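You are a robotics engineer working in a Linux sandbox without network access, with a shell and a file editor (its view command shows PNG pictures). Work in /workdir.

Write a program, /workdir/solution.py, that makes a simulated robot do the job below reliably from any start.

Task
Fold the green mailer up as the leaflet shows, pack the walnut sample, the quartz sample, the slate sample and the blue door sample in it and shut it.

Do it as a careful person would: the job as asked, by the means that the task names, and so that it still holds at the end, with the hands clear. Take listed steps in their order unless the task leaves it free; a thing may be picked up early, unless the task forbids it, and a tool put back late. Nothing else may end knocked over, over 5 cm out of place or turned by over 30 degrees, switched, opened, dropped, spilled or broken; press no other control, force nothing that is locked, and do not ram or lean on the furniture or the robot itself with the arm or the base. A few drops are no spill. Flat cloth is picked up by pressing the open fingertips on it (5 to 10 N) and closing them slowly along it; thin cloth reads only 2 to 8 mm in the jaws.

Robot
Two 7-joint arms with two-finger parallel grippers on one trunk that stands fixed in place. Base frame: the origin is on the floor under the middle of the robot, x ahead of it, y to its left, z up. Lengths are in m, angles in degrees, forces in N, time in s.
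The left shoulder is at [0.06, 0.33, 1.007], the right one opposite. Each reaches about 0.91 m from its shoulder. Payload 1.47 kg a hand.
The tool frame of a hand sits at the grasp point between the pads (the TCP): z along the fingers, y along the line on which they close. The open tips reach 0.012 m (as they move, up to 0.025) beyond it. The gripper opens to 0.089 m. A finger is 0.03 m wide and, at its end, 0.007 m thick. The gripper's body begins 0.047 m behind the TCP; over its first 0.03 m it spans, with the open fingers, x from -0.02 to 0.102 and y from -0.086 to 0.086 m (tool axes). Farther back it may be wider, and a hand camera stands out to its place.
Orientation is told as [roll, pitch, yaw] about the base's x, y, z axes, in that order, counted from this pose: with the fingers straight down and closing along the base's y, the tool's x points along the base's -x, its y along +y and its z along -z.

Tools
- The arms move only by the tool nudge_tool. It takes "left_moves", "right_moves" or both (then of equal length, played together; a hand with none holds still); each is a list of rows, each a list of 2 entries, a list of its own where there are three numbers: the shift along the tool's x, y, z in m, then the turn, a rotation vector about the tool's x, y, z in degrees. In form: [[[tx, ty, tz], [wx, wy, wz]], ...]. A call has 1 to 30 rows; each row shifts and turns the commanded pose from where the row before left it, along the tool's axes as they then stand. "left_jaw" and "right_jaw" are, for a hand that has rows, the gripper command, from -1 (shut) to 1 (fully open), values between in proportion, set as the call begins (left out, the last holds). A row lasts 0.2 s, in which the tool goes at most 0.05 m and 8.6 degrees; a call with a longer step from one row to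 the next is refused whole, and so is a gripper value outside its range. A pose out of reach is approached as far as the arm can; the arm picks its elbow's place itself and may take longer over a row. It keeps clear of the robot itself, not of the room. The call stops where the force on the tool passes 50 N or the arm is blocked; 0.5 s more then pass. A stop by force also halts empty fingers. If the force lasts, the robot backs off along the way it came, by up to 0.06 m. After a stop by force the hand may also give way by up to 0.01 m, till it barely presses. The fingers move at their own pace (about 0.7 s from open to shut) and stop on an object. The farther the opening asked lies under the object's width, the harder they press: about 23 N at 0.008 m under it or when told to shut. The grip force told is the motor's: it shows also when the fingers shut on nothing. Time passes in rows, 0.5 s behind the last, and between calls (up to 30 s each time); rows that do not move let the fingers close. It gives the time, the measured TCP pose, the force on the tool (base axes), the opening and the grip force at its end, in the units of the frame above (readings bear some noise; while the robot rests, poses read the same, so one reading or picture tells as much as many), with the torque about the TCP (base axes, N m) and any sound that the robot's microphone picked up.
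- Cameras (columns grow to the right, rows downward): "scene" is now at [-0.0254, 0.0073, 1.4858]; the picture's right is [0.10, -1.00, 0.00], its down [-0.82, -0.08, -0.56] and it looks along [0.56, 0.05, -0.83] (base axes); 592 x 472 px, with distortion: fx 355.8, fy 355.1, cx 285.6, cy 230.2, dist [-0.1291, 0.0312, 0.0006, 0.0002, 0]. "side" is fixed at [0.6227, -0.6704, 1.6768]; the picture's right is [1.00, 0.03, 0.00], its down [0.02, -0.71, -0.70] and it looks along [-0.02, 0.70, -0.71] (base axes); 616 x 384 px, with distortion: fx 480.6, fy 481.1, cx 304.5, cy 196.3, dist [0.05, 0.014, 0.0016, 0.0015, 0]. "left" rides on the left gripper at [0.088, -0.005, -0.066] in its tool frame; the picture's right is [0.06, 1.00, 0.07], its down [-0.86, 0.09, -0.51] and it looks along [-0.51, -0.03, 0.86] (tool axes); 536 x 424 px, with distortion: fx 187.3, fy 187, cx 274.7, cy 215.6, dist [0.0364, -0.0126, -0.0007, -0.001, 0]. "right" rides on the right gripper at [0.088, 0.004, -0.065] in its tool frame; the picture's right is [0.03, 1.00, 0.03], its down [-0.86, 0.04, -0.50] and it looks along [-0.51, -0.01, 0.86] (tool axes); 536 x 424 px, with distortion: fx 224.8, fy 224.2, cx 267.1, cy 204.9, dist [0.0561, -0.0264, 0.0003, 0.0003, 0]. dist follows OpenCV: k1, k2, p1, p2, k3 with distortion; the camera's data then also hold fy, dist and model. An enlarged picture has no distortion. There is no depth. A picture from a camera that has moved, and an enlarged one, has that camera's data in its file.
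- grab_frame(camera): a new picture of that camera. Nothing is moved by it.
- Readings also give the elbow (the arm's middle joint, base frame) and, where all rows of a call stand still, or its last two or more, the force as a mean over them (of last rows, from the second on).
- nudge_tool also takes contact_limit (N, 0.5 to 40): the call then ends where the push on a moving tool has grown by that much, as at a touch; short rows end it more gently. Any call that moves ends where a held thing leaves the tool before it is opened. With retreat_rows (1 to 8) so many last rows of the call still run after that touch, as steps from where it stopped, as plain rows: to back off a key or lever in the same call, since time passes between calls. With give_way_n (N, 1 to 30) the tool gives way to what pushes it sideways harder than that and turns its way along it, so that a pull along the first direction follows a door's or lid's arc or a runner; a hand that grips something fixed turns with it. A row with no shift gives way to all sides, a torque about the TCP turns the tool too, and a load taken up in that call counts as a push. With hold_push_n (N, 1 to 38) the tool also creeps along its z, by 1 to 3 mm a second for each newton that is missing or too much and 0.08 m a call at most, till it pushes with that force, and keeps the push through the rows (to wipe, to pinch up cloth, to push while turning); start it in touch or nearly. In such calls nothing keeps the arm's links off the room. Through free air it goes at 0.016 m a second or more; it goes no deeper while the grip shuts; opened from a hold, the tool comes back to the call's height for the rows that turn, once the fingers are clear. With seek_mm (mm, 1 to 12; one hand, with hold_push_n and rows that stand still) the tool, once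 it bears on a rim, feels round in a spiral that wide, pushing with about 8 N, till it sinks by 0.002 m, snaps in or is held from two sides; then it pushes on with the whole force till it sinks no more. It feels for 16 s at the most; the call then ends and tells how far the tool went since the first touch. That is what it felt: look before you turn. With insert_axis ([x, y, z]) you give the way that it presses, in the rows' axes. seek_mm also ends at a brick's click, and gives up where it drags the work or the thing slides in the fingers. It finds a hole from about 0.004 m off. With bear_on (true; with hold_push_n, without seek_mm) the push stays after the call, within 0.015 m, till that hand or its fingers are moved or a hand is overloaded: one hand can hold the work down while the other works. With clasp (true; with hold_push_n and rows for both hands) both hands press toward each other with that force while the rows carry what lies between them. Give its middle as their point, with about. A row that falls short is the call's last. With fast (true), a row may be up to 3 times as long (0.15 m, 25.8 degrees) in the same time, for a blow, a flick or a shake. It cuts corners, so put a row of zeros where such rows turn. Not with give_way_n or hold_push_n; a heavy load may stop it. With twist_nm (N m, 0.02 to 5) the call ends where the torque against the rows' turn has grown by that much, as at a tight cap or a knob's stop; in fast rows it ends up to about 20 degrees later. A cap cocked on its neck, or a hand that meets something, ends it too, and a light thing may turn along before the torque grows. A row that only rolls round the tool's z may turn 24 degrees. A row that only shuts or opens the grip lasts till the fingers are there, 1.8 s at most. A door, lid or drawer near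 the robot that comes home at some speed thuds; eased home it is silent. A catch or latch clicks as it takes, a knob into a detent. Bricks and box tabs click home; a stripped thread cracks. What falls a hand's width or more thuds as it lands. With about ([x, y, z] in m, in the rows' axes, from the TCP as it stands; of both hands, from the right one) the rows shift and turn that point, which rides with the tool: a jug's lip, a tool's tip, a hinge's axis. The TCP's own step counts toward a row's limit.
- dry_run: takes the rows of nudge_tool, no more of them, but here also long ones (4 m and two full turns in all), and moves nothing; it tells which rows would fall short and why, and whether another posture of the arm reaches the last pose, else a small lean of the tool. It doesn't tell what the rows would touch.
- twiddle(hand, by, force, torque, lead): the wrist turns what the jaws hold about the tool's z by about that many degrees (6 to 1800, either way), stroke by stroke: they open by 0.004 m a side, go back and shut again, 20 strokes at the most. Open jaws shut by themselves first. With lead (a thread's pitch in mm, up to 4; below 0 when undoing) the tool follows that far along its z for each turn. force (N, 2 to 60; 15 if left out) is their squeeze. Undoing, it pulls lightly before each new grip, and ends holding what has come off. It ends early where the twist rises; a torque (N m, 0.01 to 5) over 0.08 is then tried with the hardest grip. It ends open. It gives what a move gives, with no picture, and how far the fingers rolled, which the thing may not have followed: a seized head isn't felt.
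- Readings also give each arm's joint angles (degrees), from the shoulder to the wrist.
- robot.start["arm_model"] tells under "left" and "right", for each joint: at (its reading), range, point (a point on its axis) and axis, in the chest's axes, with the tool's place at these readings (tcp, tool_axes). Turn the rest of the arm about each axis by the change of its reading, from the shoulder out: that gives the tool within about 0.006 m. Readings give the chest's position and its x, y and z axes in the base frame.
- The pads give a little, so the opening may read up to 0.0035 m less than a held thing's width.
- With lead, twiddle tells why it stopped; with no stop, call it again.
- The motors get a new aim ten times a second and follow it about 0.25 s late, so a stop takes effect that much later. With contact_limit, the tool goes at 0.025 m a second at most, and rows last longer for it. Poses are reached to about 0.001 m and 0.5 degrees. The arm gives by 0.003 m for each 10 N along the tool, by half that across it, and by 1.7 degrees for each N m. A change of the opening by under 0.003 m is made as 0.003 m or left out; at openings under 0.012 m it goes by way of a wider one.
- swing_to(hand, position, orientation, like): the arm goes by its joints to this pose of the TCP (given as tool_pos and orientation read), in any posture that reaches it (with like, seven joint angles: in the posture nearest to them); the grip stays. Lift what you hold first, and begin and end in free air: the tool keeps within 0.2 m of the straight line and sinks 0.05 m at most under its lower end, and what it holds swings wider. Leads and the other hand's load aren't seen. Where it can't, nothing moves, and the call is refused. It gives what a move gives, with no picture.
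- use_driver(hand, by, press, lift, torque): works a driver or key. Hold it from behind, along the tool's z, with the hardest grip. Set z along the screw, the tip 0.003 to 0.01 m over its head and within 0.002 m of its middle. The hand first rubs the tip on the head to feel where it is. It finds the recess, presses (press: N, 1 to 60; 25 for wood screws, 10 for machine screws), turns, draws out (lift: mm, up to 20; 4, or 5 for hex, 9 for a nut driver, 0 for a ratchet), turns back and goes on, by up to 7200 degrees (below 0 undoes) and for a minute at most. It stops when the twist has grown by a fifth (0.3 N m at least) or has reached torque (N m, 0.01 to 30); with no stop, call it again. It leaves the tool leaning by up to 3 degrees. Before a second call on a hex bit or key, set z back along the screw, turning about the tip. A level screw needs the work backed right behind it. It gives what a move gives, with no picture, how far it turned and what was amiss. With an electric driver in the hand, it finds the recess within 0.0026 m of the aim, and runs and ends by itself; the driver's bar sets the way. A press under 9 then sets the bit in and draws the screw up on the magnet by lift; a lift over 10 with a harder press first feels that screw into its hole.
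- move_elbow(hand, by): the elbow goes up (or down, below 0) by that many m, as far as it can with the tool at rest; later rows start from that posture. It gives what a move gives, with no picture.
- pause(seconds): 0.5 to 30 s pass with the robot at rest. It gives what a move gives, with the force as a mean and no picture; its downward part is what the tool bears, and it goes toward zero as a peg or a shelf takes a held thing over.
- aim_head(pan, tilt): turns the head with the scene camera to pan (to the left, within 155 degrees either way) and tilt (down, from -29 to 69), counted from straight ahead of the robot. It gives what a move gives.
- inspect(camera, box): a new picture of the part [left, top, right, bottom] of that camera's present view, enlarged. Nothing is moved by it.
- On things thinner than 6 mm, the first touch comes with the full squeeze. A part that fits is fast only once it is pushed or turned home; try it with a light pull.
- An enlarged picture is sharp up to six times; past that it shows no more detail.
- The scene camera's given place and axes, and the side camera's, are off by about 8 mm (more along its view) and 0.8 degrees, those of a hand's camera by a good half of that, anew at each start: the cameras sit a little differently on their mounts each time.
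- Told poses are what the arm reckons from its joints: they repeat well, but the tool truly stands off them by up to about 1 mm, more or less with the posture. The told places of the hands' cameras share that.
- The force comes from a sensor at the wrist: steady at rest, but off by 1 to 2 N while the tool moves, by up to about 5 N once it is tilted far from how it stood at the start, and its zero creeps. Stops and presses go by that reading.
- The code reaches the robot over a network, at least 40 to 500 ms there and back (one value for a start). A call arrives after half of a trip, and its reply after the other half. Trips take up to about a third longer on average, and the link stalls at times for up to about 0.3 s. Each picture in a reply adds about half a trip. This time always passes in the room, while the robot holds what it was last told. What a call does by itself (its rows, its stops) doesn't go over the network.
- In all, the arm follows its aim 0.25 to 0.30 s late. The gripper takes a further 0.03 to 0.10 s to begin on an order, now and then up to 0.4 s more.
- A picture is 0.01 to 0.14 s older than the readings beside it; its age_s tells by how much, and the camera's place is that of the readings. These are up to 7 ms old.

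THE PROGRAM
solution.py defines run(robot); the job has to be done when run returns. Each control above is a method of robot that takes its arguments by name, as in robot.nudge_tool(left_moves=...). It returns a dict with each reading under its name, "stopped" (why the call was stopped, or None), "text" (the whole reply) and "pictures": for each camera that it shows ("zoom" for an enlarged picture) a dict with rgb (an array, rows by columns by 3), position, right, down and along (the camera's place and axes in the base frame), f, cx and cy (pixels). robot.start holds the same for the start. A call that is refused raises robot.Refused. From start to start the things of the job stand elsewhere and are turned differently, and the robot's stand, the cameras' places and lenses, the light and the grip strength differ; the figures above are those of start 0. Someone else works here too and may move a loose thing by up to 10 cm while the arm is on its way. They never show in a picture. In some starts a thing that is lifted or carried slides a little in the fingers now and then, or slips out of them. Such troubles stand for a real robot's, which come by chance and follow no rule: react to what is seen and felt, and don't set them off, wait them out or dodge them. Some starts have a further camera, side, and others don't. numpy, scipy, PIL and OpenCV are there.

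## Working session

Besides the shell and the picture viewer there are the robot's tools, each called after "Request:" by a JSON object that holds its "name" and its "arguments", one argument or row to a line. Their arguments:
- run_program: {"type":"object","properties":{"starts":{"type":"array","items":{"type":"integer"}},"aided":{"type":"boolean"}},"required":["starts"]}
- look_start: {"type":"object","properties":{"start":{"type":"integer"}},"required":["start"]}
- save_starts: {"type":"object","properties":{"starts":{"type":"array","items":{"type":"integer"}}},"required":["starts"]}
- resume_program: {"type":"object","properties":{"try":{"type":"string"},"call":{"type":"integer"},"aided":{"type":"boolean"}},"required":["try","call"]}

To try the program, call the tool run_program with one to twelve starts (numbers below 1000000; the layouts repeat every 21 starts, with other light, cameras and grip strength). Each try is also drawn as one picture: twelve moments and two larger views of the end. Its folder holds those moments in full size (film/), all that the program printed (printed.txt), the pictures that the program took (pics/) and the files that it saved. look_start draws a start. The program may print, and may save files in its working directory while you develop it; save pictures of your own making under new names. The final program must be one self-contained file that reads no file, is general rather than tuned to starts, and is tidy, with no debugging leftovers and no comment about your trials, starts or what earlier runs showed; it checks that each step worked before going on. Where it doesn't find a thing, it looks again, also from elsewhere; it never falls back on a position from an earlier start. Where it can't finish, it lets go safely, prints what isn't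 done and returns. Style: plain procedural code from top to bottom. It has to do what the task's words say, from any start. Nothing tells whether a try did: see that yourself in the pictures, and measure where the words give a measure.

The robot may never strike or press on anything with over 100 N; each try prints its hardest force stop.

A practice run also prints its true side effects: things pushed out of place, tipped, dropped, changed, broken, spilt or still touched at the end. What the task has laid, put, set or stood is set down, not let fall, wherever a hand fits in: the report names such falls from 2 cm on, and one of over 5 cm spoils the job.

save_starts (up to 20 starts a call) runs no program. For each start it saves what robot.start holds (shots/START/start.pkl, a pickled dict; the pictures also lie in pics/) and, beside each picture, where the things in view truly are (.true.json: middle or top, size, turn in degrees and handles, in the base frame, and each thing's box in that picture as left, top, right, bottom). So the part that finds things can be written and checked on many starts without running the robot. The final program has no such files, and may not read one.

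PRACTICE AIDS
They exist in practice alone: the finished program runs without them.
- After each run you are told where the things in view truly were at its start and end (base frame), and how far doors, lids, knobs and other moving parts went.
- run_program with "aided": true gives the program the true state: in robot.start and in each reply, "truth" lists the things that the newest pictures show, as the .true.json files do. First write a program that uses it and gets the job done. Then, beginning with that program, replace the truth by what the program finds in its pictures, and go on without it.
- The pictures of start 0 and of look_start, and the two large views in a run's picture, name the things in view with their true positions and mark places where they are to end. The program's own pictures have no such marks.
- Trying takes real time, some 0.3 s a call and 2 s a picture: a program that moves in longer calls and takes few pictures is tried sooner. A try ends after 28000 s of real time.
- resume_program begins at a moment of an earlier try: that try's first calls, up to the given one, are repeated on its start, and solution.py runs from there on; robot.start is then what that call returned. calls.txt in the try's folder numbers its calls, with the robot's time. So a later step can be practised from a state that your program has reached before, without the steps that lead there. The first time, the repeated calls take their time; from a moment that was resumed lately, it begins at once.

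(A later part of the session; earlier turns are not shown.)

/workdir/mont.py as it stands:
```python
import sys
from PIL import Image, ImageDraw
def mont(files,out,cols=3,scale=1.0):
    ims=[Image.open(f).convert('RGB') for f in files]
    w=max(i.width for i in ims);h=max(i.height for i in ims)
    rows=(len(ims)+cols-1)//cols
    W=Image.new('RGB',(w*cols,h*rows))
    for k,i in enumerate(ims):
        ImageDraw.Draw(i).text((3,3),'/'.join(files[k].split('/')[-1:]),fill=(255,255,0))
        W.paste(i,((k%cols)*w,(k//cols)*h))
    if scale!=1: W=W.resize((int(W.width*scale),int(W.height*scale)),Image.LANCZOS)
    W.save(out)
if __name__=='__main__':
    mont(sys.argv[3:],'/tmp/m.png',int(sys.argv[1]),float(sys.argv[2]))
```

```bash
cd /workdir && cat dev/dbg.py dev/drv.py dev/head.py; ls runs/070_start309 runs/070_start309/film; ls runs/070_start309/pics | tail -30; sed -n 400,470p runs/070_start309/calls.txt | cut -c1-200
```

```text
# ---- debugging helpers
import pickle, traceback
np.set_printoptions(precision=1, suppress=True, linewidth=200)
LOG = open('log.txt', 'w')
SHORT = {'left ': 'L', 'right ': 'R', 'inner wall': 'in', 'wall top': 'top', 'outer wall': 'out', 'back ear': 'be', 'front ear': 'fe', 'lid wing': 'wg', 'back wall': 'B', 'front wall': 'F', 'tuck flap': 'T', 'wing':'wg','tuck':'T','back':'B','front':'F'}
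def log(*a): print(*a, file=LOG, flush=True)
def short(k):
    for a, b in SHORT.items(): k = k.replace(a, b)
    return k
def truth():
    t = G['robot'].truth
    if isinstance(t, dict): t = t['things']
    return {x['name'].replace('green mailer ', ''): x for x in (t or [])}
PIV = {'left inner wall': (-163.1, 0), 'left wall top': (-156.1, 0), 'left outer wall': (-98.3, 0), 'right inner wall': (163.1, 0), 'right wall top': (156.1, 0), 'right outer wall': (98.3, 0), 'back wall': (0, 51.4), 'front wall': (0, -51.4), 'lid': (0, 109.5)}
def truepose():
    T = truth(); m = T.get('green mailer')
    if not m: return None
    A = [(0, 0)]; B = [m['centre'][:2]]
    flat = all(abs(v['now']) < 3 for v in T.values() if 'now' in v)
    for k, p in PIV.items():
        if k in T and (flat or 'outer' in k or k in ('back wall', 'front wall')): A.append(p); B.append(T[k]['pivot'][:2])
    A = np.array(A, float); B = 1000 * np.array(B); a = A - A.mean(0); b = B - B.mean(0)
    y = np.degrees(np.arctan2((a[:, 0] * b[:, 1] - a[:, 1] * b[:, 0]).sum(), (a * b).sum())) if len(A) > 2 else m['yaw']
    y = m['yaw'] + np.clip(wrap(y - m['yaw']), -0.5, 0.5)
    c = B.mean(0) - rot(UP, y)[:2, :2] @ A.mean(0)
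    return np.array([c[0], c[1], 1000 * m['centre'][2] - 1.5]), y, m['tilt']
def angles():
    o = [f"{short(k)}={v['now']:.0f}" for k, v in sorted(truth().items()) if 'now' in v and abs(v['now']) > 1.9 and not ('packed' in G and short(k)[-2:] in ('fe','be','in','ut','op','B','F') and 84 < v['now'] < 96)]
    t = truepose()
    if t: o.append(f"|{fmt(local(t[0]),1)},{wrap(t[1]-G['yaw']):.1f}" + (f" tilt {t[2]:g}" if t[2] else ''))
    return ' '.join(o)
def fmt(a, d=0): return ','.join(f'{x:.{d}f}' for x in a)
def truesamples(): return {n: t for n, t in truth().items() if n.endswith('sample') and 'goal' not in n and 'centre' in t}
def state(): return {k: v for k, v in G.items() if k not in ('robot', 'reply', 'lens')} | {'lens': {n: slim(p) for n, p in G['lens'].items()}}
def slim(p): return {k: (v.astype(np.uint8) if k == 'rgb' else v) for k, v in p.items() if k not in ('green', 'tones')}
def keep(tag, pics):
    s = state(); s['lens'] = {n: dict(p, rgb=np.zeros(p['rgb'].shape[:2] + (0,))) for n, p in s['lens'].items()}
    pickle.dump(dict(G=s, pics=[slim(p) for p in pics], truth=truth()), open(f"{G['robot'].n:04d}_{tag}.pkl", 'wb'))
def note(tag, *a):
    o = [f"#{G['robot'].n}", tag]
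    if tag == 'locate':
        keep(tag, [a[0]]); o += [f'{a[1]:.2f}', fmt(G['origin']), f"{G['yaw']:.1f}"] + [f"{short(c)}:{G['folds'][c]:.0f}" for c in a[2]] + [angles()]
    elif tag == 'sample':
        keep(tag, [a[0]]); o += [a[0]['name'], f'{a[1]:.2f}', fmt(a[2][:2]), a[3]]; S = truesamples()
        if S:
            n = min(S, key=lambda n: np.linalg.norm(1000 * np.array(S[n]['centre'][:2]) - a[2][:2])); o += [n[0], fmt(1000 * np.array(S[n]['centre'][:2]) - a[2][:2]), f"{wrap(S[n]['yaw']-a[3],180):.0f}"]
    elif tag == 'table':
        keep(tag, [a[0]]); o += [f"edge {G['edge']:.0f} {G['square']:.1f} ends {fmt(G['ends'])} leaf {a[1]:.2f} {fmt(table_place(G['leaflet'][0])[:2])} {G['leaflet'][1]:.0f}"]
    elif tag == 'calibrate':
        keep(tag, a[0]); o += [f"{a[1]:.2f}", angles()] + [fmt(m, 1) for m in G['mount'].values()]
    elif a and all(isinstance(h, str) and h in HANDS for h in a):
        for h in a:
            p, R = measured(h); Rm = rot(UP, -G['yaw'])
            o += [h[0], fmt(local(p), 1), 'e', fmt(Rm @ (p - G['aim'][h][0]), 1), 'F', fmt(Rm @ force(h), 1)]
            w = G['reply'][h + '_width'] * 1000
            if w > 1: o += [f'w{w:.1f}']
        o.append(angles())
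    else: o += [fmt(x) if isinstance(x, np.ndarray) else ' '.join(f'{y:.0f}' if isinstance(y, float) else str(y) for y in x) if isinstance(x, tuple) else f'{x:.1f}' if isinstance(x, float) else x for x in a] + ([] if a else [angles()])
    log(*o)
class Spy:
    def __init__(s, robot, n=0): s.r = robot; s.start = robot.start; s.Refused = robot.Refused; s.n = n; s.truth = robot.start.get('truth')
    def __getattr__(s, k):
        f = getattr(s.r, k)
        def g(**kw):
            s.n += 1
            try: r = f(**kw)
            except s.Refused as e: log(f'   [{s.n} {k}] REFUSED', str(e)[:200]); raise
            s.truth = r.get('truth') or s.truth
            warn = [l[:170] for l in r['text'].split('\n') if not l.startswith(('time_s', 'left_', 'right_', 'chest', 'head', 'left joints', 'right joints')) and 'times;' not in l and 'as was asked' not in l and not l.startswith('stops so far') and l.strip()]
            if warn and k not in ('inspect', 'grab_frame'): log(f'   [{s.n} {k}]', *warn)
            return r
        return g
def restore(robot, file, n):
    begin(Spy(robot, n)); s = pickle.load(open(file, 'rb'))['G']; G.update(s); G['aim'] = {h: measured(h) for h in HANDS}
def J(h): log('   q', h, fmt(G['reply'][h + '_joint angles']))


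_run = run
RESUME = None
def run(robot):
    try:
        if RESUME:
            R = RESUME[min(RESUME, key=lambda t: abs(t - robot.start["time_s"]))]
            restore(robot, *R[:2]); log(R[0], robot.start["time_s"])
            first = [s[0] for s in STEPS].index(R[2])
            for step in STEPS[first:first + R[3]]: work(*step)
            back_off()
        else:
            _run(Spy(robot))
        log("DONE", G["reply"]["time_s"])
    except Exception:
        log(traceback.format_exc())
"""Folds the green mailer, packs the four samples in it and shuts it.

Lengths are in mm, angles in degrees. A pose is the point of the shut fingertips and the tool's axes.
The mailer's frame has its origin on the table under the middle of its floor: u to the right, v toward the lid, z up.
The card springs back, so each crease is folded well beyond square and held there.
"""
runs/070_start309:
calls.txt
film
film.png
pics
printed.txt
solution.py

runs/070_start309/film:
00_0s.png
01_42s.png
02_80s.png
03_138s.png
04_210s.png
05_323s.png
06_535s.png
07_648s.png
08_757s.png
09_831s.png
10_989s.png
11_1016s.png
406_scene.json
406_scene.png
407_zoom.json
407_zoom.png
408_zoom.json
408_zoom.png
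409_zoom.json
409_zoom.png
411_scene.json
411_scene.png
427_zoom.json
427_zoom.png
440_zoom.json
440_zoom.png
453_zoom.json
453_zoom.png
480_zoom.json
480_zoom.png
481_scene.json
481_scene.png
482_zoom.json
482_zoom.png
484_scene.json
484_scene.png
485_zoom.json
485_zoom.png
487_scene.json
487_scene.png
488_zoom.json
488_zoom.png
400 942.6 s nudge_tool
401 946.5 s nudge_tool
402 948.4 s nudge_tool
403 949.9 s nudge_tool
404 952.8 s nudge_tool
405 955.0 s nudge_tool
406 955.2 s inspect
407 958.7 s nudge_tool
408 960.8 s nudge_tool
409 962.0 s nudge_tool
410 963.1 s nudge_tool
411 964.0 s nudge_tool
412 964.9 s nudge_tool
413 966.0 s nudge_tool
414 967.1 s nudge_tool
415 968.2 s nudge_tool
416 969.3 s nudge_tool
417 970.9 s nudge_tool
418 971.8 s nudge_tool
419 973.1 s nudge_tool
420 974.0 s nudge_tool
421 974.9 s nudge_tool
422 975.8 s nudge_tool
423 976.7 s nudge_tool
424 977.6 s nudge_tool
425 978.5 s nudge_tool
426 980.0 s nudge_tool
427 982.3 s nudge_tool
428 985.0 s nudge_tool
429 988.7 s pause
430 990.4 s nudge_tool
431 994.9 s nudge_tool
432 995.0 s inspect
433 995.5 s grab_frame
434 995.9 s inspect
435 997.6 s aim_head
436 997.7 s grab_frame
437 998.2 s inspect
438 1000.1 s aim_head
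439 1000.2 s grab_frame
440 1000.7 s inspect
441 1002.5 s nudge_tool
442 1004.8 s nudge_tool
443 1006.1 s nudge_tool
444 1007.6 s nudge_tool
445 1009.9 s nudge_tool
446 1011.6 s nudge_tool
447 1013.9 s swing_to
448 1015.8 s swing_to
```

```bash
cd /workdir && cat dev/prep.py
```

```text
# ---------------------------------------------------------------- looking around

def shoulder(hand):
    return np.array([60.0, -330 * SIDE[hand], 1007])


def wrist_turn(hand, pose):
    """The bearing of a pose from the shoulder, and about how far the last joint is turned there; both count outward."""
    x, y, _ = pose[0] - shoulder(hand)
    bearing = -SIDE[hand] * np.degrees(np.arctan2(y, x))
    return bearing, wrap(-SIDE[hand] * np.degrees(np.arctan2(pose[1][0, 1], -pose[1][1, 1])) - bearing)


def stretch(hand, pose):
    """How far the wrist is from the shoulder at a pose."""
    along = pose[1][:, 2]
    flange = pose[0] - 271 * along - shoulder(hand)
    return np.linalg.norm(flange - 76 * unit(flange - (flange @ along) * along))


def reachable(hand, pose):
    return 180 < stretch(hand, pose) < ARM and abs(wrist_turn(hand, pose)[1]) < 150


def reach(hand, pose):
    """Swings the arm to a pose in its elbow-up posture."""
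    bearing, turn = wrist_turn(hand, pose)
    like = [-bearing, 10, 0, 115, 0, 55, turn]
    for _ in range(2):
        try:
            return swing(hand, pose, like)
        except G["robot"].Refused:
            point, axes = G["aim"][hand]
            move({hand: [(np.array([*point[:2], 1000]), axes), (shoulder(hand) + [380, -100 * SIDE[hand], 0], axes)]})
    raise Hindered("the arm finds no way")


def rest(*hands):
    for hand in hands:
        pose = shoulder(hand) + [280, -190 * SIDE[hand], -20], tool(-70 * SIDE[hand])
        if np.linalg.norm(G["aim"][hand][0] - pose[0]) > 5:
            reach(hand, pose)


def mailer_points():
    return np.vstack([placed(name, RIMS[name][0], G["folds"], G["origin"], G["yaw"]) for name in PANELS])


def turn_head(pan):
    if G.get("pan") != pan:
        G["pan"], G["reply"] = pan, G["robot"].aim_head(pan=pan, tilt=50)
    return grab("scene")


def locate(*creases, height=False):
    """Measures where the mailer is and how far the named creases are folded."""
    expected = dict(G["folds"])
    loose = [name for name in PANELS if name in creases or name in expected and name.split()[-1] in ("lid", "tuck", "wing")]
    for pan in (None, 0, 20, -20):
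        if pan is not None:
            G["folds"] = dict(expected)
            spot_mailer(turn_head(pan))
        pic = zoom("scene", mailer_points(), 40)
        fit_mailer([pic], height=height, reaches=(30, 24, 16, 12, 8, 4))
        for name in creases:
            scan_crease(pic, name)
        seen = fit_mailer([pic], loose, height=height, reaches=(8, 6, 4, 2, 2))
        note("locate", pic, seen, creases)
        if seen > (0.7 if pan is None else 0.58):
            return
    raise Unfinished("the mailer can't be made out")


def open_top(pic, points):
    """Whether points lie on the part of the table that a camera sees free of the leaflet, the tray and the hands."""
    depth, left, _ = table_place(points).T
    behind, beside, _ = ((points - G["leaflet"][0]) @ rot(UP, G["leaflet"][1])).T
    free = (depth > 5) & (depth < 620) & (left > G["ends"][0]) & (left < G["ends"][1])
    free &= (behind < -10) | (abs(beside) > LEAFLET_WIDTH / 2 + 10 + 0.3 * behind)
    sight = (points - pic["place"]) / np.linalg.norm(points - pic["place"], axis=1)[:, None]
    for hand, (point, axes) in G["aim"].items():
        for back, radius in [(25, 60)] if hand == pic["name"] else [(60, 95), (160, 95), (260, 95)]:
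            free &= np.linalg.norm(np.cross(sight, point - back * axes[:, 2] - pic["place"]), axis=1) > radius
    if "left outer" in G["folds"]:
        near = free & (np.linalg.norm(points - G["origin"], axis=1) < 200)
        free[near] = ~covered(pic, points[near], 5)
    return free


def best_block(pic, place, radius):
    """The sample near a place, lying flat or else on its edge. A camera that isn't calibrated may sit nearer or farther."""
    blocks = []
    for depth in (0,) if G["mount"][pic["name"]].any() else (-14, -7, 0, 7, 14):
        blocks += find_blocks(dict(pic, place=pic["place"] + depth * pic["axes"][:, 2]), place, radius, 1, 1)
    if all(score <= CLEAR for score, _, _ in blocks):
        blocks += find_blocks(pic, place, radius, 1, 1, ON_EDGE)
    return max(blocks, key=lambda block: block[0])


def table_view(where):
    """A picture of the table from the head at a pan, or from a hand."""
    if where not in HANDS:
        return turn_head(where)
    reach(where, (np.array([600, -250 * SIDE[where], G["origin"][2] + 290]), tool(0, -20)))
    move({where: G["aim"][where]}, jaws={where: 0}, wait=2)
    return grab(where)


def find_samples(count, views=(0, 25, -25, *HANDS), least=CLEAR):
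    """Up to so many samples on the table, each as the middle of its foot and the direction of its length."""
    samples = []
    for where in views:
        view = table_view(where)
        for _, place, _ in find_blocks(view, np.array([520, 0, G["origin"][2]]), 780, 10 / 3, count + 2, allowed=open_top):
            if len(samples) < count and all(np.linalg.norm(place - other) > 38 for other, _ in samples):
                pic = zoom(view["name"], place[None], 90)
                score, place, yaw = best_block(pic, place, 45)
                note("sample", pic, score, place, yaw)
                clear = score > (SURE if any(np.linalg.norm(place - other) < 30 for other in G["mirages"]) else least)
                if clear and all(np.linalg.norm(place - other) > 38 for other, _ in samples) and open_top(pic, place[None])[0]:
                    samples.append((place, yaw))
        rest(*HANDS)
        if len(samples) == count:
            break
    if where:
        turn_head(0)
    return samples


def feel_table():
    """Finds the blank, and the table's height by touching it."""
    eye = turn_head(0)["place"]
    for _ in range(3):
        spot_mailer(turn_head(0))
        locate(height=True)
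        middle = at(*MIDDLE, CARD, DOWN)[0]
        hand = "left" if middle[1] > 0 else "right"
        axes = upright(hand, middle)
        move({hand: (middle + 70 * UP, axes)}, jaws={hand: 0}, wait=2)
        move({hand: (middle - 70 * UP, axes)}, step=5, contact_limit=4)
        felt, z = G["reply"]["stopped"], measured(hand)[0][2] - lowest(axes) - CARD
        move({hand: shifted(hand, [0, 0, 120])})
        rest(hand)
        if felt:
            G["origin"] = eye + (G["origin"] - eye) * (z - eye[2]) / (G["origin"][2] - eye[2])
            return
    raise Unfinished("the table wasn't felt")


def calibrate(hands):
    """Finds how the head's camera and those of these hands sit on their mounts, from several views of the flat blank."""
    for _ in range(3):
        pics, mounts = [], dict(G["mount"])
        for hand in hands:
            away = (at(*MIDDLE, 0, DOWN)[0] - shoulder(hand)) * [1, 1, 0] + [30, 0, 0]
            point = np.array([*(shoulder(hand) + unit(away) * min(np.linalg.norm(away), 620))[:2], G["origin"][2] + 270])
            for heading in (-80, 5, 90):
                move({hand: (point, tool(-SIDE[hand] * heading))}, jaws={hand: 89}, wait=3)
                pics.append(zoom(hand, mailer_points(), 30))
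            rest(hand)
        spot_mailer(turn_head(0))
        pics.append(zoom("scene", mailer_points(), 40))
        fit_mailer(pics[-1:], reaches=(30, 24, 16, 12, 8))
        fit_mailer(pics[:-1], reaches=(50, 40, 30, 24, 16))
        seen = fit_mailer(pics, cameras=("scene", *hands), reaches=(50, 40, 30, 24, 16, 12, 8, 4, 2, 2, 2))
        note("calibrate", pics, seen)
        if seen > 0.6:
            return pics
        G["mount"] = mounts
    raise Unfinished("the cameras don't agree on the blank")


def survey():
    """Finds the table's edge and ends, and the leaflet."""
    for pan in (0, 15, -15):
        pic = turn_head(pan)
        find_edge([pic], 240, 560, np.arange(-24, 24.1, 0.5), 420)
        find_ends(pic)
        if find_leaflet(pic) > 0.12:
            note("table", pic, find_leaflet(pic))
            return
    raise Unfinished("the table and the leaflet can't be made out")


# ---------------------------------------------------------------- handling the samples

def upright(hand, point):
    """The most upright tool that reaches a point."""
    x, y, _ = point - shoulder(hand)
    choices = [tool(np.degrees(np.arctan2(y, x)), pitch) for pitch in (0, -15, -30, -45)]
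    return next((axes for axes in choices if reachable(hand, (point, axes))), choices[-1])


def shortening(gap):
    """How far open fingertips stay behind shut ones."""
    return 54.3 - np.sqrt(55 ** 2 - (gap / 2 - 9) ** 2)


def grip_pose(place, axes, width):
    return place + (6 + 15 * abs(axes[2, 0])) * UP + shortening(width) * axes[:, 2], axes


def obstacles(samples):
    """Points on the leaflet, on the standing parts of the mailer and on the given samples."""
    left, up = (a.ravel() for a in np.meshgrid(np.linspace(-230, 230, 24), np.linspace(0, 360, 19)))
    foot, yaw = G["leaflet"]
    mailer = mailer_points()
    return np.vstack([leaflet_points(foot - rot(UP, yaw) @ [25, 0, 0], yaw, left, up), mailer[mailer[:, 2] > G["origin"][2] + 6]]
                     + [grid(place + 16 * UP, turn, (30, 20), 10).reshape(-1, 3) for place, turn in samples])


def clashes(pose, width, points):
    """How many of the points the open hand would meet on its way down to a pose."""
    x, y, z = ((np.vstack([points, points - 25 * UP]) - pose[0]) @ pose[1]).T
    parts = (-19, 19, width / 2 + 26, -20, 60), (-24, 24, 94, 55, 110), (-70, 46, 62, 85, 330), (0, 122, 24, 75, 175)
    return sum(((x > a) & (x < b) & (abs(y) < half) & (-z > near) & (-z < far)).sum() for a, b, half, near, far in parts)


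def hovering(hand, pose):
    """A pose within reach from which the hand's camera sees the place of a grip."""
    point, axes = pose
    point = point - 80 * axes[:, 2] + 40 * UP
    return point + unit((shoulder(hand) - point) * [1, 1, 0]) * 1.2 * max(0, stretch(hand, (point, axes)) - ARM + 10), axes


def grips(sample, hands, widths, pitches, points):
    """The ways to take a sample, best first: cost, hand, heading, pitch and the width between the pads."""
    (place, yaw), found = sample, []
    for hand in hands:
        for width in widths:
            for turn in (0, 180, 20, -20, 200, 160) if len(pitches) > 1 else (0, 180):
                for pitch in pitches:
                    heading = yaw + turn + 90 * (width == SAMPLE[0])
                    pose = grip_pose(place, tool(heading, pitch), width)
                    if reachable(hand, pose):
                        cost = abs(pitch) + 0.1 * abs(wrist_turn(hand, pose)[1] + 30) + 0.15 * SIDE[hand] * place[1]
                        found.append((cost + 100 * (turn % 180 > 0) + 200 * clashes(pose, width, points), hand, heading, pitch, width))
    return sorted(found)


def pick(sample, hand, heading, pitch, width):
    """Looks at a sample from close by and closes the hand on it. Gives its place and the hand's heading, or None."""
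    place, before = sample
    hover = hovering(hand, grip_pose(place, tool(heading, pitch), width))
    try:
        reach(hand, hover)
    except Hindered:
        return None
    move({hand: hover}, jaws={hand: 89}, wait=1)
    pic = zoom(hand, place[None], 90)
    score, place, yaw = best_block(pic, place, 45)
    note("sample", pic, score, place, yaw)
    heading += wrap(yaw - before, 180)
    point, axes = grip_pose(place, tool(heading, pitch), width)
    if score < CLEAR:
        G["mirages"].append(sample[0])
    if score < CLEAR or abs(wrist_turn(hand, (point, axes))[1]) > 165:
        return None
    if not move({hand: (point + 22 * UP, axes)}, step=20, jaws={hand: width + 26}, wait=2):
        if not move({hand: (point, axes)}, step=5, contact_limit=5):
            move({hand: (point, axes)}, jaws={hand: width - 15})
            if abs(opening(hand) - width + 1) < 4:
                return place, heading
    move({hand: G["aim"][hand]}, jaws={hand: width + 26})
    move({hand: [shifted(hand, [0, 0, 25]), hover]}, step=20)
    return None


def lower(hand, pose):
    """Lowers the held sample from over a pose until it stands. Gives how far above the pose that is."""
    move({hand: (pose[0] - 5 * UP, pose[1])}, step=4, contact_limit=3)
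    return measured(hand)[0][2] - pose[0][2]


def release(hand, gap):
    move({hand: G["aim"][hand]}, jaws={hand: gap})
    move({hand: shifted(hand, [0, 0, 20])}, step=7)


def route(hand, start, heading, end, pitch, width, points):
    """Poses that carry a sample low over the table from one place to another, clear of these points and of the edge."""
    def pose(place):
        turn = wrist_turn(hand, (place, DOWN))[0] - wrist_turn(hand, (start, DOWN))[0]
        return grip_pose(place + CARRY * UP, tool(heading - SIDE[hand] * turn, pitch), width)

    def cost(via):
        way = np.vstack([np.linspace(start, via, 8), np.linspace(via, end, 8)])
        length = np.linalg.norm(via - start) + np.linalg.norm(via - end)
        hits = sum(clashes(pose(place), width + 20, points) for place in way) + 20 * (not reachable(hand, pose(via)))
        return length + 100 * hits + 20 * max(0, 110 - table_place(via)[0])

    via = min(grid((start + end) / 2, 0, (200, 200), 50).reshape(-1, 3), key=cost)
    return [pose(place) for place in (start, via, end)]


def lay_down(hand, heading, place, pitch, width, way):
    """Carries the held sample along a way and puts it on the table."""
    down = grip_pose(place, tool(heading, pitch), width)
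    if not move({hand: way + [(down[0] + CARRY * UP, down[1]), (down[0] + 8 * UP, down[1])]}, step=30, wait=1):
        lower(hand, down)
    release(hand, width + 22)
    move({hand: shifted(hand, 10 * UP - 80 * G["aim"][hand][1][:, 2])})


def in_the_way(points):
    """How far samples at these points would reach into the room that sliding, turning and folding the blank take."""
    start, spot = at(*MIDDLE, 0, DOWN)[0], turning_spot()
    depth = 310 - np.linalg.norm(points - spot, axis=1)
    for share in np.linspace(0.1, 1, 10):
        u, v, _ = ((points - G["origin"] - share * (spot - start)) @ rot(UP, G["yaw"])).T
        for half, front, back in ((222, -53, 53), (140, -109, 200), (81, 0, 261)):
            depth = np.maximum(depth, 35 + 30 * share - np.hypot(np.maximum(abs(u) - half, 0), v - np.clip(v, front, back)))
    ahead, aside, _ = (points - folding_spot()).T
    return np.max([depth, np.minimum(450 - abs(aside), 80 - abs(ahead + 10)), np.minimum(190 - abs(aside), 330 - ahead)], axis=0)


def parking(sample, grip, others):
    """The nearest place and heading at which a gripped sample is out of the way and can later be taken for packing."""
    (place, yaw), (_, hand, heading, pitch, width) = sample, grip
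    spots = on_table(np.arange(110, 480, 15.0), np.arange(G["ends"][0] + 70, G["ends"][1] - 70, 15)[:, None]).reshape(-1, 3)
    points = obstacles(others)
    crowding = np.maximum(0, 85 - np.linalg.norm(spots[:, None] - points, axis=2).min(1))
    cost = np.linalg.norm(spots - place, axis=1) + 0.5 * np.linalg.norm(spots - folding_spot(), axis=1)
    cost += 20 * (np.maximum(0, in_the_way(spots) + 20) + crowding) + 2000 * (abs(spots[:, 1]) > 1.05 * spots[:, 0])
    for spot in spots[cost.argsort()]:
        for turn in (0, 40, -40):
            pose = grip_pose(spot, tool(heading + turn, pitch), width)
            if reachable(hand, pose) and not clashes(pose, width, points) and packable((spot + [25, 0, 0], yaw + turn), points):
                return spot, heading + turn
    raise Unfinished("there is no room to put a sample aside")


def packable(sample, points):
    hand = "left" if sample[0][1] > folding_spot()[1] else "right"
    return all(any(grip[0] < 150 for grip in grips(sample, [hand], SAMPLE[:1], [pitch], points)) for pitch in (0, 18))


def put_aside(sample, others, attempt):
    choices = grips(sample, HANDS, SAMPLE[:2], (0, -15, -30, -45), obstacles(others))
    if not choices:
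        raise Unfinished("a sample is out of reach")
    choices = [grip for grip in choices if grip[0] < choices[0][0] + 60]
    _, hand, heading, pitch, width = grip = choices[attempt % len(choices)]
    spot, last = parking(sample, grip, others)
    note("park", sample[0], grip, spot, last)
    taken = pick(sample, hand, heading, pitch, width)
    if taken:
        lay_down(hand, last, spot, pitch, width, route(hand, *taken, spot, pitch, width, obstacles(others))[:-1])
    rest(hand)
    return bool(taken)


def clear_table():
    misses = 0
    for _ in range(10):
        samples = G["samples"] = find_samples(4)
        depth = in_the_way(np.array([place for place, _ in samples]).reshape(-1, 3))
        if not (depth > 0).any():
            return
        first = max(np.flatnonzero(depth > 0), key=lambda i: abs(samples[i][0][1]))
        misses = 0 if put_aside(samples.pop(first), samples, misses // 2) else misses + 1


# ---------------------------------------------------------------- bringing the blank to the table's edge

def work_line():
    return np.clip(0.3 * np.mean(G["ends"]), -50, 50)


def turning_spot():
    return on_table(145, work_line() - 110 * sin(G["square"]))


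def folding_spot():
    return np.array([np.clip(G["edge"] + 150, 520, 575), work_line(), G["origin"][2]])


def corner_pose(hand, corner, middle, yaw, z=0.0, heading=90):
    """A fingertip on the table in a corner of a blank that lies so. Far out, it leans toward the shoulder."""
    turn = rot(UP, yaw)
    point = middle + turn @ [corner[0] - MIDDLE[0], corner[1] - MIDDLE[1], z]
    away = (point - shoulder(hand)) * [1, 1, 0]
    lean = np.interp(np.linalg.norm(away), [660, 780], [0, 22]) * (unit(away) @ turn[:, 0])
    return point + 5 * abs(sin(lean)) * UP, turn @ rot([0, 1, 0], -lean) @ tool(heading)


def cage_room(cage, middle, yaw, points, overhang):
    """The least room that the fingertips in a cage have: to the table's edge, the arms' reach, each other and the points."""
    poses = [corner_pose(hand, corner, middle, yaw) for hand, corner in zip(HANDS, cage)]
    return min(min(table_place(pose[0])[0] + overhang, ARM - stretch(hand, pose), np.linalg.norm(points - pose[0], axis=1).min() - 30,
                   (poses[0][0] - poses[1][0])[1] - 170) for hand, pose in zip(HANDS, poses))


def next_stroke(goal, points):
    """The cage to use now and the pose to bring the blank to with it, on the best way to a goal. None if no cage fits."""
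    here = at(*MIDDLE, 0, DOWN)[0], G["yaw"]
    places = grid(turning_spot(), G["square"], (50, 25), 25)[:, ::2].reshape(-1, 3)
    poses = [here, goal] + [(place, G["yaw"] + turn) for turn in range(0, 360, 10) for place in places]
    room = np.array([[cage_room(cage, *pose, points, 60 if i < 2 else -15) for i, pose in enumerate(poses)] for cage in CAGES])
    if room[:, 0].max() < 0:
        return None
    tight = np.exp(-np.maximum(room, -100) / 10) + 20 * (room < 0)
    tight += [max(0, 250 - np.linalg.norm(points - place, axis=1).min()) / 20 + np.linalg.norm(place - goal[0]) / 1000 for place, _ in poses]
    to_go = np.where(np.arange(len(poses)) == 1, 0, np.inf)
    for _ in range(6):
        to_go = np.minimum(to_go, (tight + 1 + (tight + to_go).min(1, keepdims=True)).min(0))
    to_go[0] = np.inf
    if not in_middle():
        to_go[:2] = to_go[2 + len(places):] = np.inf
    cage, pose = np.unravel_index((tight[:, :1] + tight + to_go).argmin(), tight.shape)
    note("stroke", int(cage), poses[pose][0], float(poses[pose][1]), room[cage, [0, pose]], float(to_go[pose]))
    return CAGES[cage], *poses[pose]


def slide(cage, middle, yaw):
    """Sets the two fingertips in a cage and slides the blank to a pose."""
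    start, turn, paths = at(*MIDDLE, 0, DOWN)[0], wrap(yaw - G["yaw"]), {}
    beyond = middle + 5 * unit(middle - start)
    for hand, corner in zip(HANDS, cage):
        halfway = corner_pose(hand, corner, (start + middle) / 2, G["yaw"] + turn / 2)
        heading = 90 if abs(wrist_turn(hand, halfway)[1]) < 90 else -90
        low = -2.5 if table_place(at(*corner, 0, DOWN)[0])[0] > -5 else 1
        keys = [(0, 75), (0, 8)] + [(share, low) for share in np.linspace(0, 1, 3 + int(abs(turn) / 4))] + [(1, 10), (1, 75)]
        paths[hand] = [corner_pose(hand, corner, start + share * (beyond - start), G["yaw"] + share * turn, z, heading) for share, z in keys]
        reach(hand, paths[hand][0])
    for part, step in ((slice(1, 2), 18), (slice(2, 3), 4), (slice(3, -2), 15)):
        if move({h: paths[h][part] for h in HANDS}, step=step, jaws=SHUT, wait=1):
            break
        note("cage", *HANDS)
    move({h: [shifted(h, [0, 0, 10]), shifted(h, [0, 0, 75])] for h in HANDS})
    G["origin"], G["yaw"] = middle - rot(UP, yaw) @ [*MIDDLE, 0], wrap(yaw)


def drag():
    """Presses one fingertip on the blank and draws it part of the way to the turning spot."""
    start = at(*MIDDLE, CARD, DOWN)[0]
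    way = (turning_spot() - start) * [1, 1, 0]
    way *= min(1, 90 / np.linalg.norm(way))
    point = min((at(0, v, CARD, DOWN)[0] - 0.2 * way for v in (0, 160)), key=lambda p: np.linalg.norm(p - turning_spot()))
    hand = "left" if point[1] > 0 else "right"
    axes = upright(hand, point)
    point += lowest(axes) * UP
    reach(hand, (point + 75 * UP, axes))
    if not move({hand: [(point + z * UP, axes) for z in (50, 30, 15, 6, 0, -4, -4)]}, jaws={hand: 0}):
        move({hand: (point + way - 4 * UP, axes)}, step=20)
    move({hand: [shifted(hand, [0, 0, 10]), shifted(hand, [0, 0, 75])]})
    G["origin"] = G["origin"] + 0.7 * way


def in_middle():
    return np.linalg.norm(at(*MIDDLE, 0, DOWN)[0] - turning_spot()) < 85


def bring_to_edge():
    """Turns the blank square to the table, with its front wall over the edge."""
    for _ in range(12):
        goal = on_table(56 + MIDDLE[1], table_place(turning_spot())[1]), G["square"] - 90
        short, aside, _ = table_place(goal[0]) - table_place(at(*MIDDLE, 0, DOWN)[0])
        if abs(wrap(goal[1] - G["yaw"])) < 3.5 and abs(short) < 6 and abs(aside) < 20:
            return
        stroke = next_stroke(goal, obstacles(G["samples"]))
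        if stroke:
            slide(*stroke)
        else:
            drag()
        rest(*HANDS)
        locate()
    raise Unfinished("the blank doesn't come to the table's edge")


def lay_out():
    """Finds everything, clears the room that the work needs and brings the blank to the table's edge."""
    rest(*HANDS)
    feel_table()
    calibrate(["left" if G["origin"][1] > 0 else "right"])
    survey()
    clear_table()
    locate()
    bring_to_edge()
    find_edge(calibrate(HANDS)[:-1], G["edge"] - 30, G["edge"] + 30, G["square"] + np.arange(-3, 3.1, 0.5), 420)
    log("edge", G["edge"], G["square"])
```

```bash
cd /workdir && python3 mont.py 3 0.8 runs/070_start309/pics/440_zoom.png runs/070_start309/pics/453_zoom.png runs/070_start309/pics/480_zoom.png runs/070_start309/pics/411_scene.png runs/070_start309/pics/481_scene.png runs/070_start309/film/10_989s.png; cat solution.py | tail -30
```

```text
         ("shut the lid", ["lid"], shut_lid)]


def run(robot):
    begin(robot)
    to_do = list(STEPS)
    try:
        lay_out()
        while to_do:
            work(*to_do[0])
            to_do.pop(0)
        print("The mailer is folded, packed and shut.")
    except (Unfinished, Hindered, robot.Refused) as trouble:
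        log(traceback.format_exc())
        print(f"Stopped: {trouble}. Not done: {', '.join(step[0] for step in to_do)}.")
    try:
        back_off()
    except (Hindered, robot.Refused) as trouble:
        print(f"The hands have let go, but aren't back at rest: {trouble}.")

from PIL import Image
def run(robot):
    begin(Spy(robot, 0))
    G["robot"].grab_frame(camera="scene")
    G["origin"], G["yaw"], _ = truepose()
    log(robot.start["text"].split("stops so far")[-1][-200:])
    note("now", *HANDS); J("left"); J("right")
    G["folds"].update(front=90, back=90, lid=45)
    for c in ("scene", "left", "right"):
        Image.fromarray((zoom(c, G["origin"][None] + 60 * UP, 130) if c != "left" else grab(c))["rgb"].astype(np.uint8)).save(f"now_{c}.png"); note(c)
```

View /tmp/m.png

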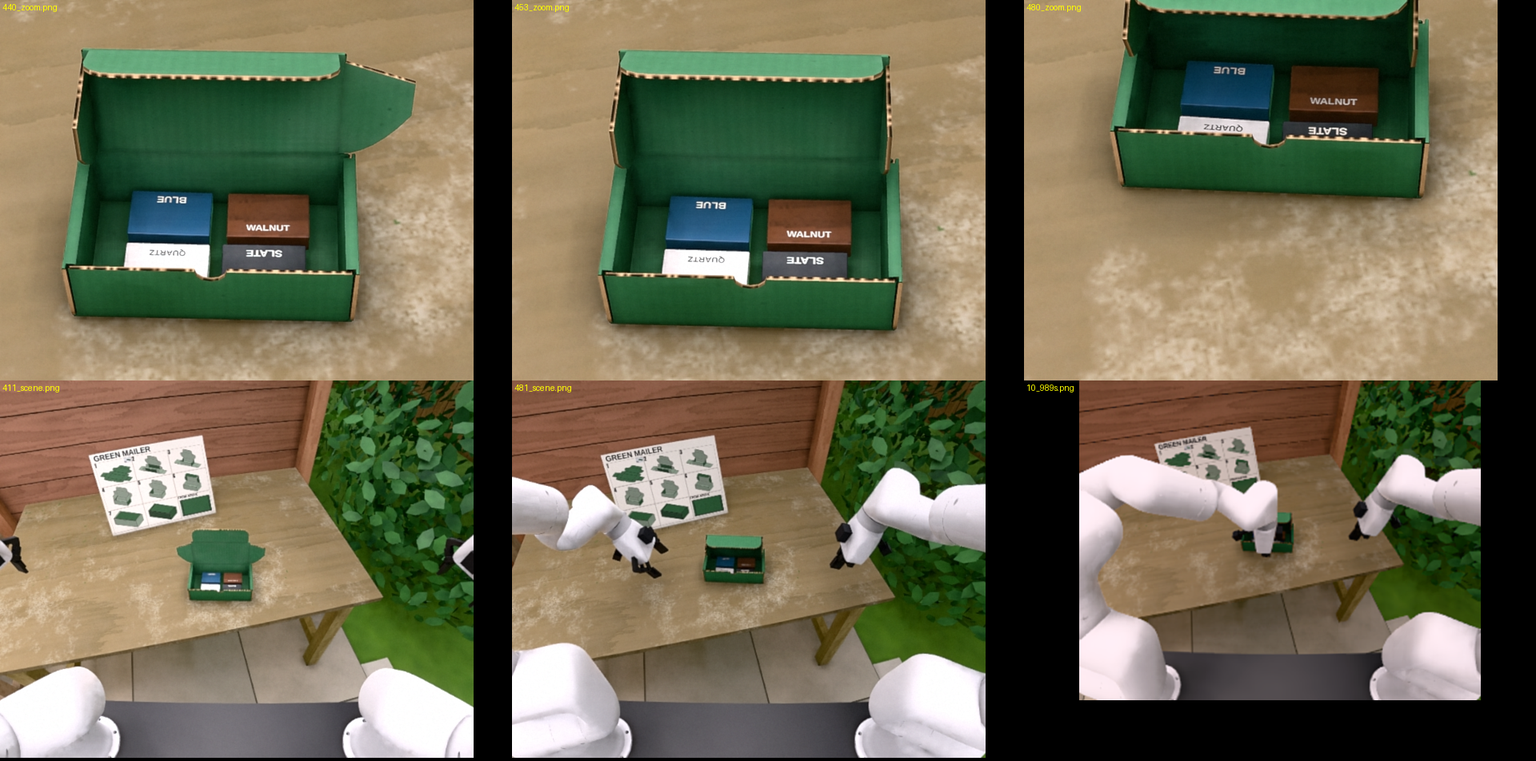

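```bash
cd /workdir && ls runs | tail -5; cat runs/071*/log.txt; cat runs/071*/printed.txt; ls runs/071*; cat runs/070_start309/pics/453_zoom.json; cat runs/070_start309/pics/480_zoom.json; grep -h -A30 "== shut" runs/06[0-9]*/log.txt | head -60
```

```text
070_start307
070_start308
070_start309
070_start310
071_start309
]
left joints allow a turn about the tool's z of: [340.0, -50.0]
chest position: [0.0, -0.0, 1.0069]
chest axes: [[1.0, 0.0, 0.0001], [0.0, 1.0, 0.0], [-0.0001, 0.0, 1.0]]
head pan, tilt: [-0.1, 50.1]
#1 now l 1.0,-97.3,57.6 e 0.0,0.0,0.0 F -1.1,-2.6,4.3 w44.8 r 291.0,-94.7,149.8 e 0.0,0.0,0.0 F 0.0,-0.5,-0.4 F=90 Lfe=89 Lwg=90 Ltop=94 lid=41 Rfe=89 Rin=86 Rwg=91 Rtop=94 T=90 |0.0,0.0,0.0,0.0
   q left 12,24,24,112,-11,48,130
   q right -28,-5,30,131,22,55,80
#3 scene F=90 Lfe=89 Lwg=90 Ltop=94 lid=41 Rfe=89 Rin=86 Rwg=91 Rtop=94 T=90 |0.0,0.0,0.0,0.0
#4 left F=90 Lfe=89 Lwg=90 Ltop=94 lid=41 Rfe=89 Rin=86 Rwg=91 Rtop=94 T=90 |0.0,0.0,0.0,0.0
#6 right F=90 Lfe=89 Lwg=90 Ltop=94 lid=41 Rfe=89 Rin=86 Rwg=91 Rtop=94 T=90 |0.0,0.0,0.0,0.0
calls.txt
film
film.png
log.txt
now_left.png
now_right.png
now_scene.png
pics
printed.txt
solution.py
{"position": [-0.0184, -0.0001, 1.494], "right": [-0.0012, -1.0, 0.0], "down": [-0.7666, 0.0009, -0.6421], "along": [0.6421, -0.0008, -0.7666], "f": 1608.9, "cx": 350.9, "cy": 232.9, "age_s": 0.029}{"position": [-0.0184, -0.0001, 1.494], "right": [-0.0012, -1.0, 0.0], "down": [-0.7666, 0.0009, -0.6421], "along": [0.6421, -0.0008, -0.7666], "f": 1775.7, "cx": 356.6, "cy": 158.2, "age_s": 0.046}== shut the lid 519 1202.1
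#522 lid r 0.4,45.1,171.6 e 0.4,0.8,0.9 F 0.0,-1.0,0.4 w45.2 Lwg=92 Rwg=89 T=72 |-1.2,0.6,-0.4,0.6
#523 lid r 0.3,37.4,158.0 e 0.3,0.7,0.5 F -0.5,-1.0,1.1 w45.5 Lwg=92 lid=3 Rwg=89 T=88 |-1.2,0.6,-0.4,0.6
#524 lid r 0.5,27.3,147.5 e 0.5,1.5,1.8 F 0.1,-0.9,2.4 w45.5 Lwg=92 lid=8 Rwg=89 T=97 |-1.2,0.6,-0.4,0.6
#525 lid r 0.4,16.2,136.6 e 0.4,1.0,2.1 F -0.1,-0.6,2.8 w45.5 Lwg=92 lid=12 Rwg=89 T=103 |-1.2,0.6,-0.4,0.6
#526 lid r 0.6,8.4,126.0 e 0.6,2.8,2.9 F -0.0,0.6,3.8 w46.1 Lwg=92 lid=16 Rwg=89 T=108 |-0.5,-0.0,-0.4,0.0
   [527 nudge_tool] stopped in row 2 (right hand): the held thing left the tool; the commanded pose is now the measured one
#528 lid r 0.2,-0.1,115.7 e 0.2,0.9,2.4 F 1.4,0.0,5.9 w46.1 Lwg=92 lid=26 Rwg=89 T=110 |-0.5,-0.4,-0.4,0.0
#529 lid r -0.3,-5.6,106.9 e -0.3,0.2,2.3 F 0.2,0.1,5.6 w46.1 Lwg=92 lid=34 Rwg=89 T=112 |-0.5,-0.4,-0.4,0.0
#530 lid r -0.4,-9.4,98.6 e -0.4,0.4,2.0 F 0.9,-1.6,5.4 w46.1 Lwg=92 lid=40 Rwg=89 T=116 |-0.5,-0.4,-0.4,0.0
#531 lid r -0.6,-13.2,89.8 e -0.6,0.6,1.0 F -0.1,-0.1,3.3 w46.1 Lwg=92 lid=48 Rwg=89 T=117 |-0.5,-0.7,-0.4,-0.0
#532 lid r -0.8,-16.8,83.4 e -0.8,-0.1,0.1 F -1.9,0.7,2.2 w46.1 Lwg=92 lid=55 Rwg=89 T=116 |-0.8,-0.4,-0.4,0.6
#533 lid r -0.1,-21.0,77.5 e -0.1,-0.1,-0.5 F -0.6,0.6,1.9 w46.1 Lwg=92 lid=60 Rwg=89 T=112 |-0.5,-1.0,-0.4,0.0
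#534 lid r -0.6,-22.0,74.5 e -0.6,-1.1,1.2 F 0.8,-3.0,5.0 w46.1 Lwg=92 lid=66 Rwg=89 T=108 |-1.5,0.6,-0.4,0.0
#535 lid r -0.7,-24.1,70.3 e -0.7,-0.7,1.5 F 0.6,-2.6,4.6 w45.5 Lwg=92 lid=73 Rwg=89 T=103 |-1.5,1.6,-0.4,0.0
#536 lid r -0.6,-25.5,66.0 e -0.6,-0.4,1.4 F -0.5,-1.1,4.5 w45.2 Lwg=92 lid=80 Rwg=89 T=98 |-1.5,1.6,-0.4,0.0
#537 lid r -0.7,-25.6,61.5 e -0.7,0.0,0.6 F 0.1,-0.6,3.9 w44.8 Lwg=92 lid=88 Rwg=89 T=91 |-1.5,1.6,-0.4,0.0
#538 lid r -0.6,-25.7,58.8 e -0.6,-0.0,0.8 F -0.1,-0.7,3.6 w44.5 Lwg=92 lid=91 Rwg=89 T=88 |-1.5,1.6,-0.4,0.0
#541 home r -0.2,-38.4,56.8 e -0.2,-0.4,1.8 F 1.0,-2.4,5.0 Lwg=92 lid=92 Rwg=89 T=88 |-1.5,1.6,-0.4,0.0
#544 check r 209.9,-1.1,99.0 e -0.1,-1.1,-1.0 F 0.7,-1.5,-0.1 w88.7 lid=92 Rwg=89 T=88 |-1.2,1.6,-0.4,0.2
#545 locate 0.74 578,-45,748 -91.1 lid=92 Rwg=89 T=88 |-0.7,0.2,-0.4,0.3
#546 locate 1.00 578,-45,748 -91.1 lid:90 lid=92 Rwg=89 T=88 |-0.7,0.2,-0.4,0.3
DONE 1257.3
--
== shut the lid 455 1025.8
#458 lid l 0.5,45.0,170.4 e 0.5,0.7,-0.3 F 0.3,1.0,1.3 w44.8 Lwg=94 Rwg=88 T=72 |-0.5,-0.2,-0.5,-0.0
#459 lid l 0.7,36.8,157.5 e 0.7,0.1,-0.0 F 0.7,1.0,3.0 w45.2 Lwg=94 lid=4 Rwg=88 T=88 |-0.5,-0.2,-0.5,-0.0
#460 lid l 0.7,26.5,146.2 e 0.7,0.6,0.5 F -0.1,0.7,3.8 w45.2 Lwg=94 lid=9 Rwg=88 T=98 |-0.5,-0.2,-0.5,-0.0
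#461 lid l 1.2,15.5,135.2 e 1.2,0.4,0.7 F 0.8,1.0,3.8 w45.2 Lwg=94 lid=13 Rwg=88 T=105 |-0.5,-0.2,-0.5,-0.0
#462 lid l 0.8,7.5,125.0 e 0.8,1.9,1.9 F -0.2,1.8,5.5 w46.8 Lwg=94 lid=16 Rwg=88 T=108 |-0.5,-0.2,-0.5,-0.0
#463 lid l 1.0,1.2,116.6 e 1.0,2.2,3.3 F 0.8,1.6,7.5 w46.8 Lwg=94 lid=24 Rwg=88 T=110 |-0.5,-0.2,-0.5,-0.0
#464 lid l 1.3,-4.1,108.3 e 1.3,1.7,3.7 F 0.9,1.5,8.1 w47.2 Lwg=94 lid=32 Rwg=88 T=112 |-0.5,-0.2,-0.5,-0.0
#465 lid l 1.0,-8.5,99.3 e 1.0,1.3,2.7 F 0.7,0.9,6.1 w47.2 Lwg=94 lid=39 Rwg=88 T=114 |-0.5,-0.2,-0.5,-0.0
#466 lid l 1.2,-12.5,90.5 e 1.2,1.4,1.7 F 2.0,1.4,4.6 w47.2 Lwg=94 lid=47 Rwg=88 T=116 |-0.5,-0.2,-0.5,-0.0
#467 lid l 1.1,-15.8,84.6 e 1.1,0.9,1.3 F 1.1,1.2,4.4 w47.2 Lwg=94 lid=53 Rwg=88 T=115 |-0.4,-0.8,-0.5,-0.0
#468 lid l 0.9,-19.8,78.7 e 0.9,1.1,0.7 F 1.7,2.5,2.8 w46.8 Lwg=94 lid=58 Rwg=88 T=114 |-0.4,-1.8,-0.5,-0.0
#469 lid l 0.8,-21.4,75.3 e 0.8,-0.5,2.0 F -0.3,-2.3,6.9 w46.8 Lwg=94 lid=64 Rwg=88 T=109 |-0.5,-0.2,-0.5,-0.0
#470 lid l 1.2,-23.5,70.2 e 1.2,-0.0,1.4 F 2.1,-0.3,5.4 w46.4 Lwg=94 lid=73 Rwg=88 T=103 |-0.5,0.8,-0.5,-0.0
#471 lid l 0.8,-25.3,65.7 e 0.8,-0.2,1.1 F 1.8,-0.5,5.2 w46.4 Lwg=94 lid=80 Rwg=89 T=98 |-0.5,0.8,-0.5,-0.0
   [472 nudge_tool] stopped in row 1 (left hand): the held thing left the tool; the commanded pose is now the measured one
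#473 lid l 0.7,-25.7,62.0 e 0.7,-0.1,1.1 F 2.0,0.9,2.8 w45.2 Lwg=94 lid=88 Rwg=89 T=92 |-0.5,1.2,-0.5,-0.0
#474 lid l 0.3,-25.6,59.3 e 0.3,0.1,1.3 F 1.7,0.0,3.8 w45.2 Lwg=94 lid=91 Rwg=89 T=89 |-0.5,1.2,-0.5,-0.0
#477 home l -0.2,-37.6,56.9 e -0.2,0.4,1.9 F -1.8,-0.8,5.6 Lwg=94 lid=92 Rwg=89 T=88 |-0.5,1.2,-0.5,-0.0
#480 check l -210.0,-0.1,99.8 e 0.0,-0.1,-0.2 F 0.7,0.7,0.7 w88.8 Lwg=94 lid=92 T=88 |-0.3,1.3,-0.5,0.3
#481 locate 0.85 529,9,750 -91.1 Lwg=94 lid=92 T=88 |-0.2,0.2,-0.5,0.3
#482 locate 1.00 529,9,750 -91.1 lid:90 Lwg=94 lid=92 T=88 |-0.2,0.2,-0.5,0.3
DONE 1078.2
--
== shut the lid 509 1091.8
#512 lid r 0.5,45.5,172.3 e 0.5,1.2,1.6 F 0.4,0.1,1.1 w45.2 Lwg=90 Rwg=88 T=71 |-0.2,1.1,-0.1,-0.1
#513 lid r 0.9,37.7,158.2 e 0.9,1.1,0.7 F 0.1,-0.1,1.9 w45.2 Lwg=90 lid=3 Rwg=88 T=88 |-0.2,1.1,-0.1,-0.1
#514 lid r 0.6,27.0,147.7 e 0.6,1.1,2.0 F 0.4,0.1,3.0 w45.2 Lwg=90 lid=8 Rwg=88 T=96 |-0.2,1.1,-0.1,-0.1
#515 lid r 0.7,16.9,137.3 e 0.7,1.8,2.8 F 0.3,0.6,3.8 w45.2 Lwg=90 lid=14 Rwg=88 T=101 |-0.2,1.1,-0.1,-0.1
#516 lid r 0.6,8.7,127.9 e 0.6,3.0,4.7 F 0.8,1.7,6.0 w46.4 Lwg=90 lid=16 Rwg=88 T=105 |-0.2,1.1,-0.1,-0.1
#517 lid r 0.5,1.2,118.0 e 0.5,2.1,4.6 F -0.5,0.6,6.6 w46.4 Lwg=90 lid=25 Rwg=88 T=106 |-0.2,1.1,-0.1,-0.1
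#518 lid r 0.1,-3.8,110.0 e 0.1,2.0,5.4 F -0.1,0.0,7.1 w46.7 Lwg=90 lid=32 Rwg=88 T=109 |-0.2,1.1,-0.1,-0.1
#519 lid r 0.1,-7.8,100.8 e 0.1,2.0,4.2 F 0.7,0.4,5.1 w46.7 Lwg=90 lid=40 Rwg=88 T=112 |-0.2,1.1,-0.1,-0.1
#520 lid r 0.1,-12.1,92.5 e 0.1,1.7,3.7 F -0.4,0.8,3.7 w46.4 Lwg=90 lid=47 Rwg=88 T=114 |-0.2,1.1,-0.1,-0.1
#521 lid r -0.0,-15.1,85.7 e -0.0,1.7,2.4 F -1.1,0.8,2.7 w46.4 Lwg=90 lid=53 Rwg=88 T=113 |-0.2,1.1,-0.1,-0.1
#522 lid r 0.6,-19.6,80.2 e 0.6,1.3,2.2 F 0.2,0.8,2.3 w46.4 Lwg=90 lid=59 Rwg=88 T=110 |0.1,1.1,-0.1,0.5
```

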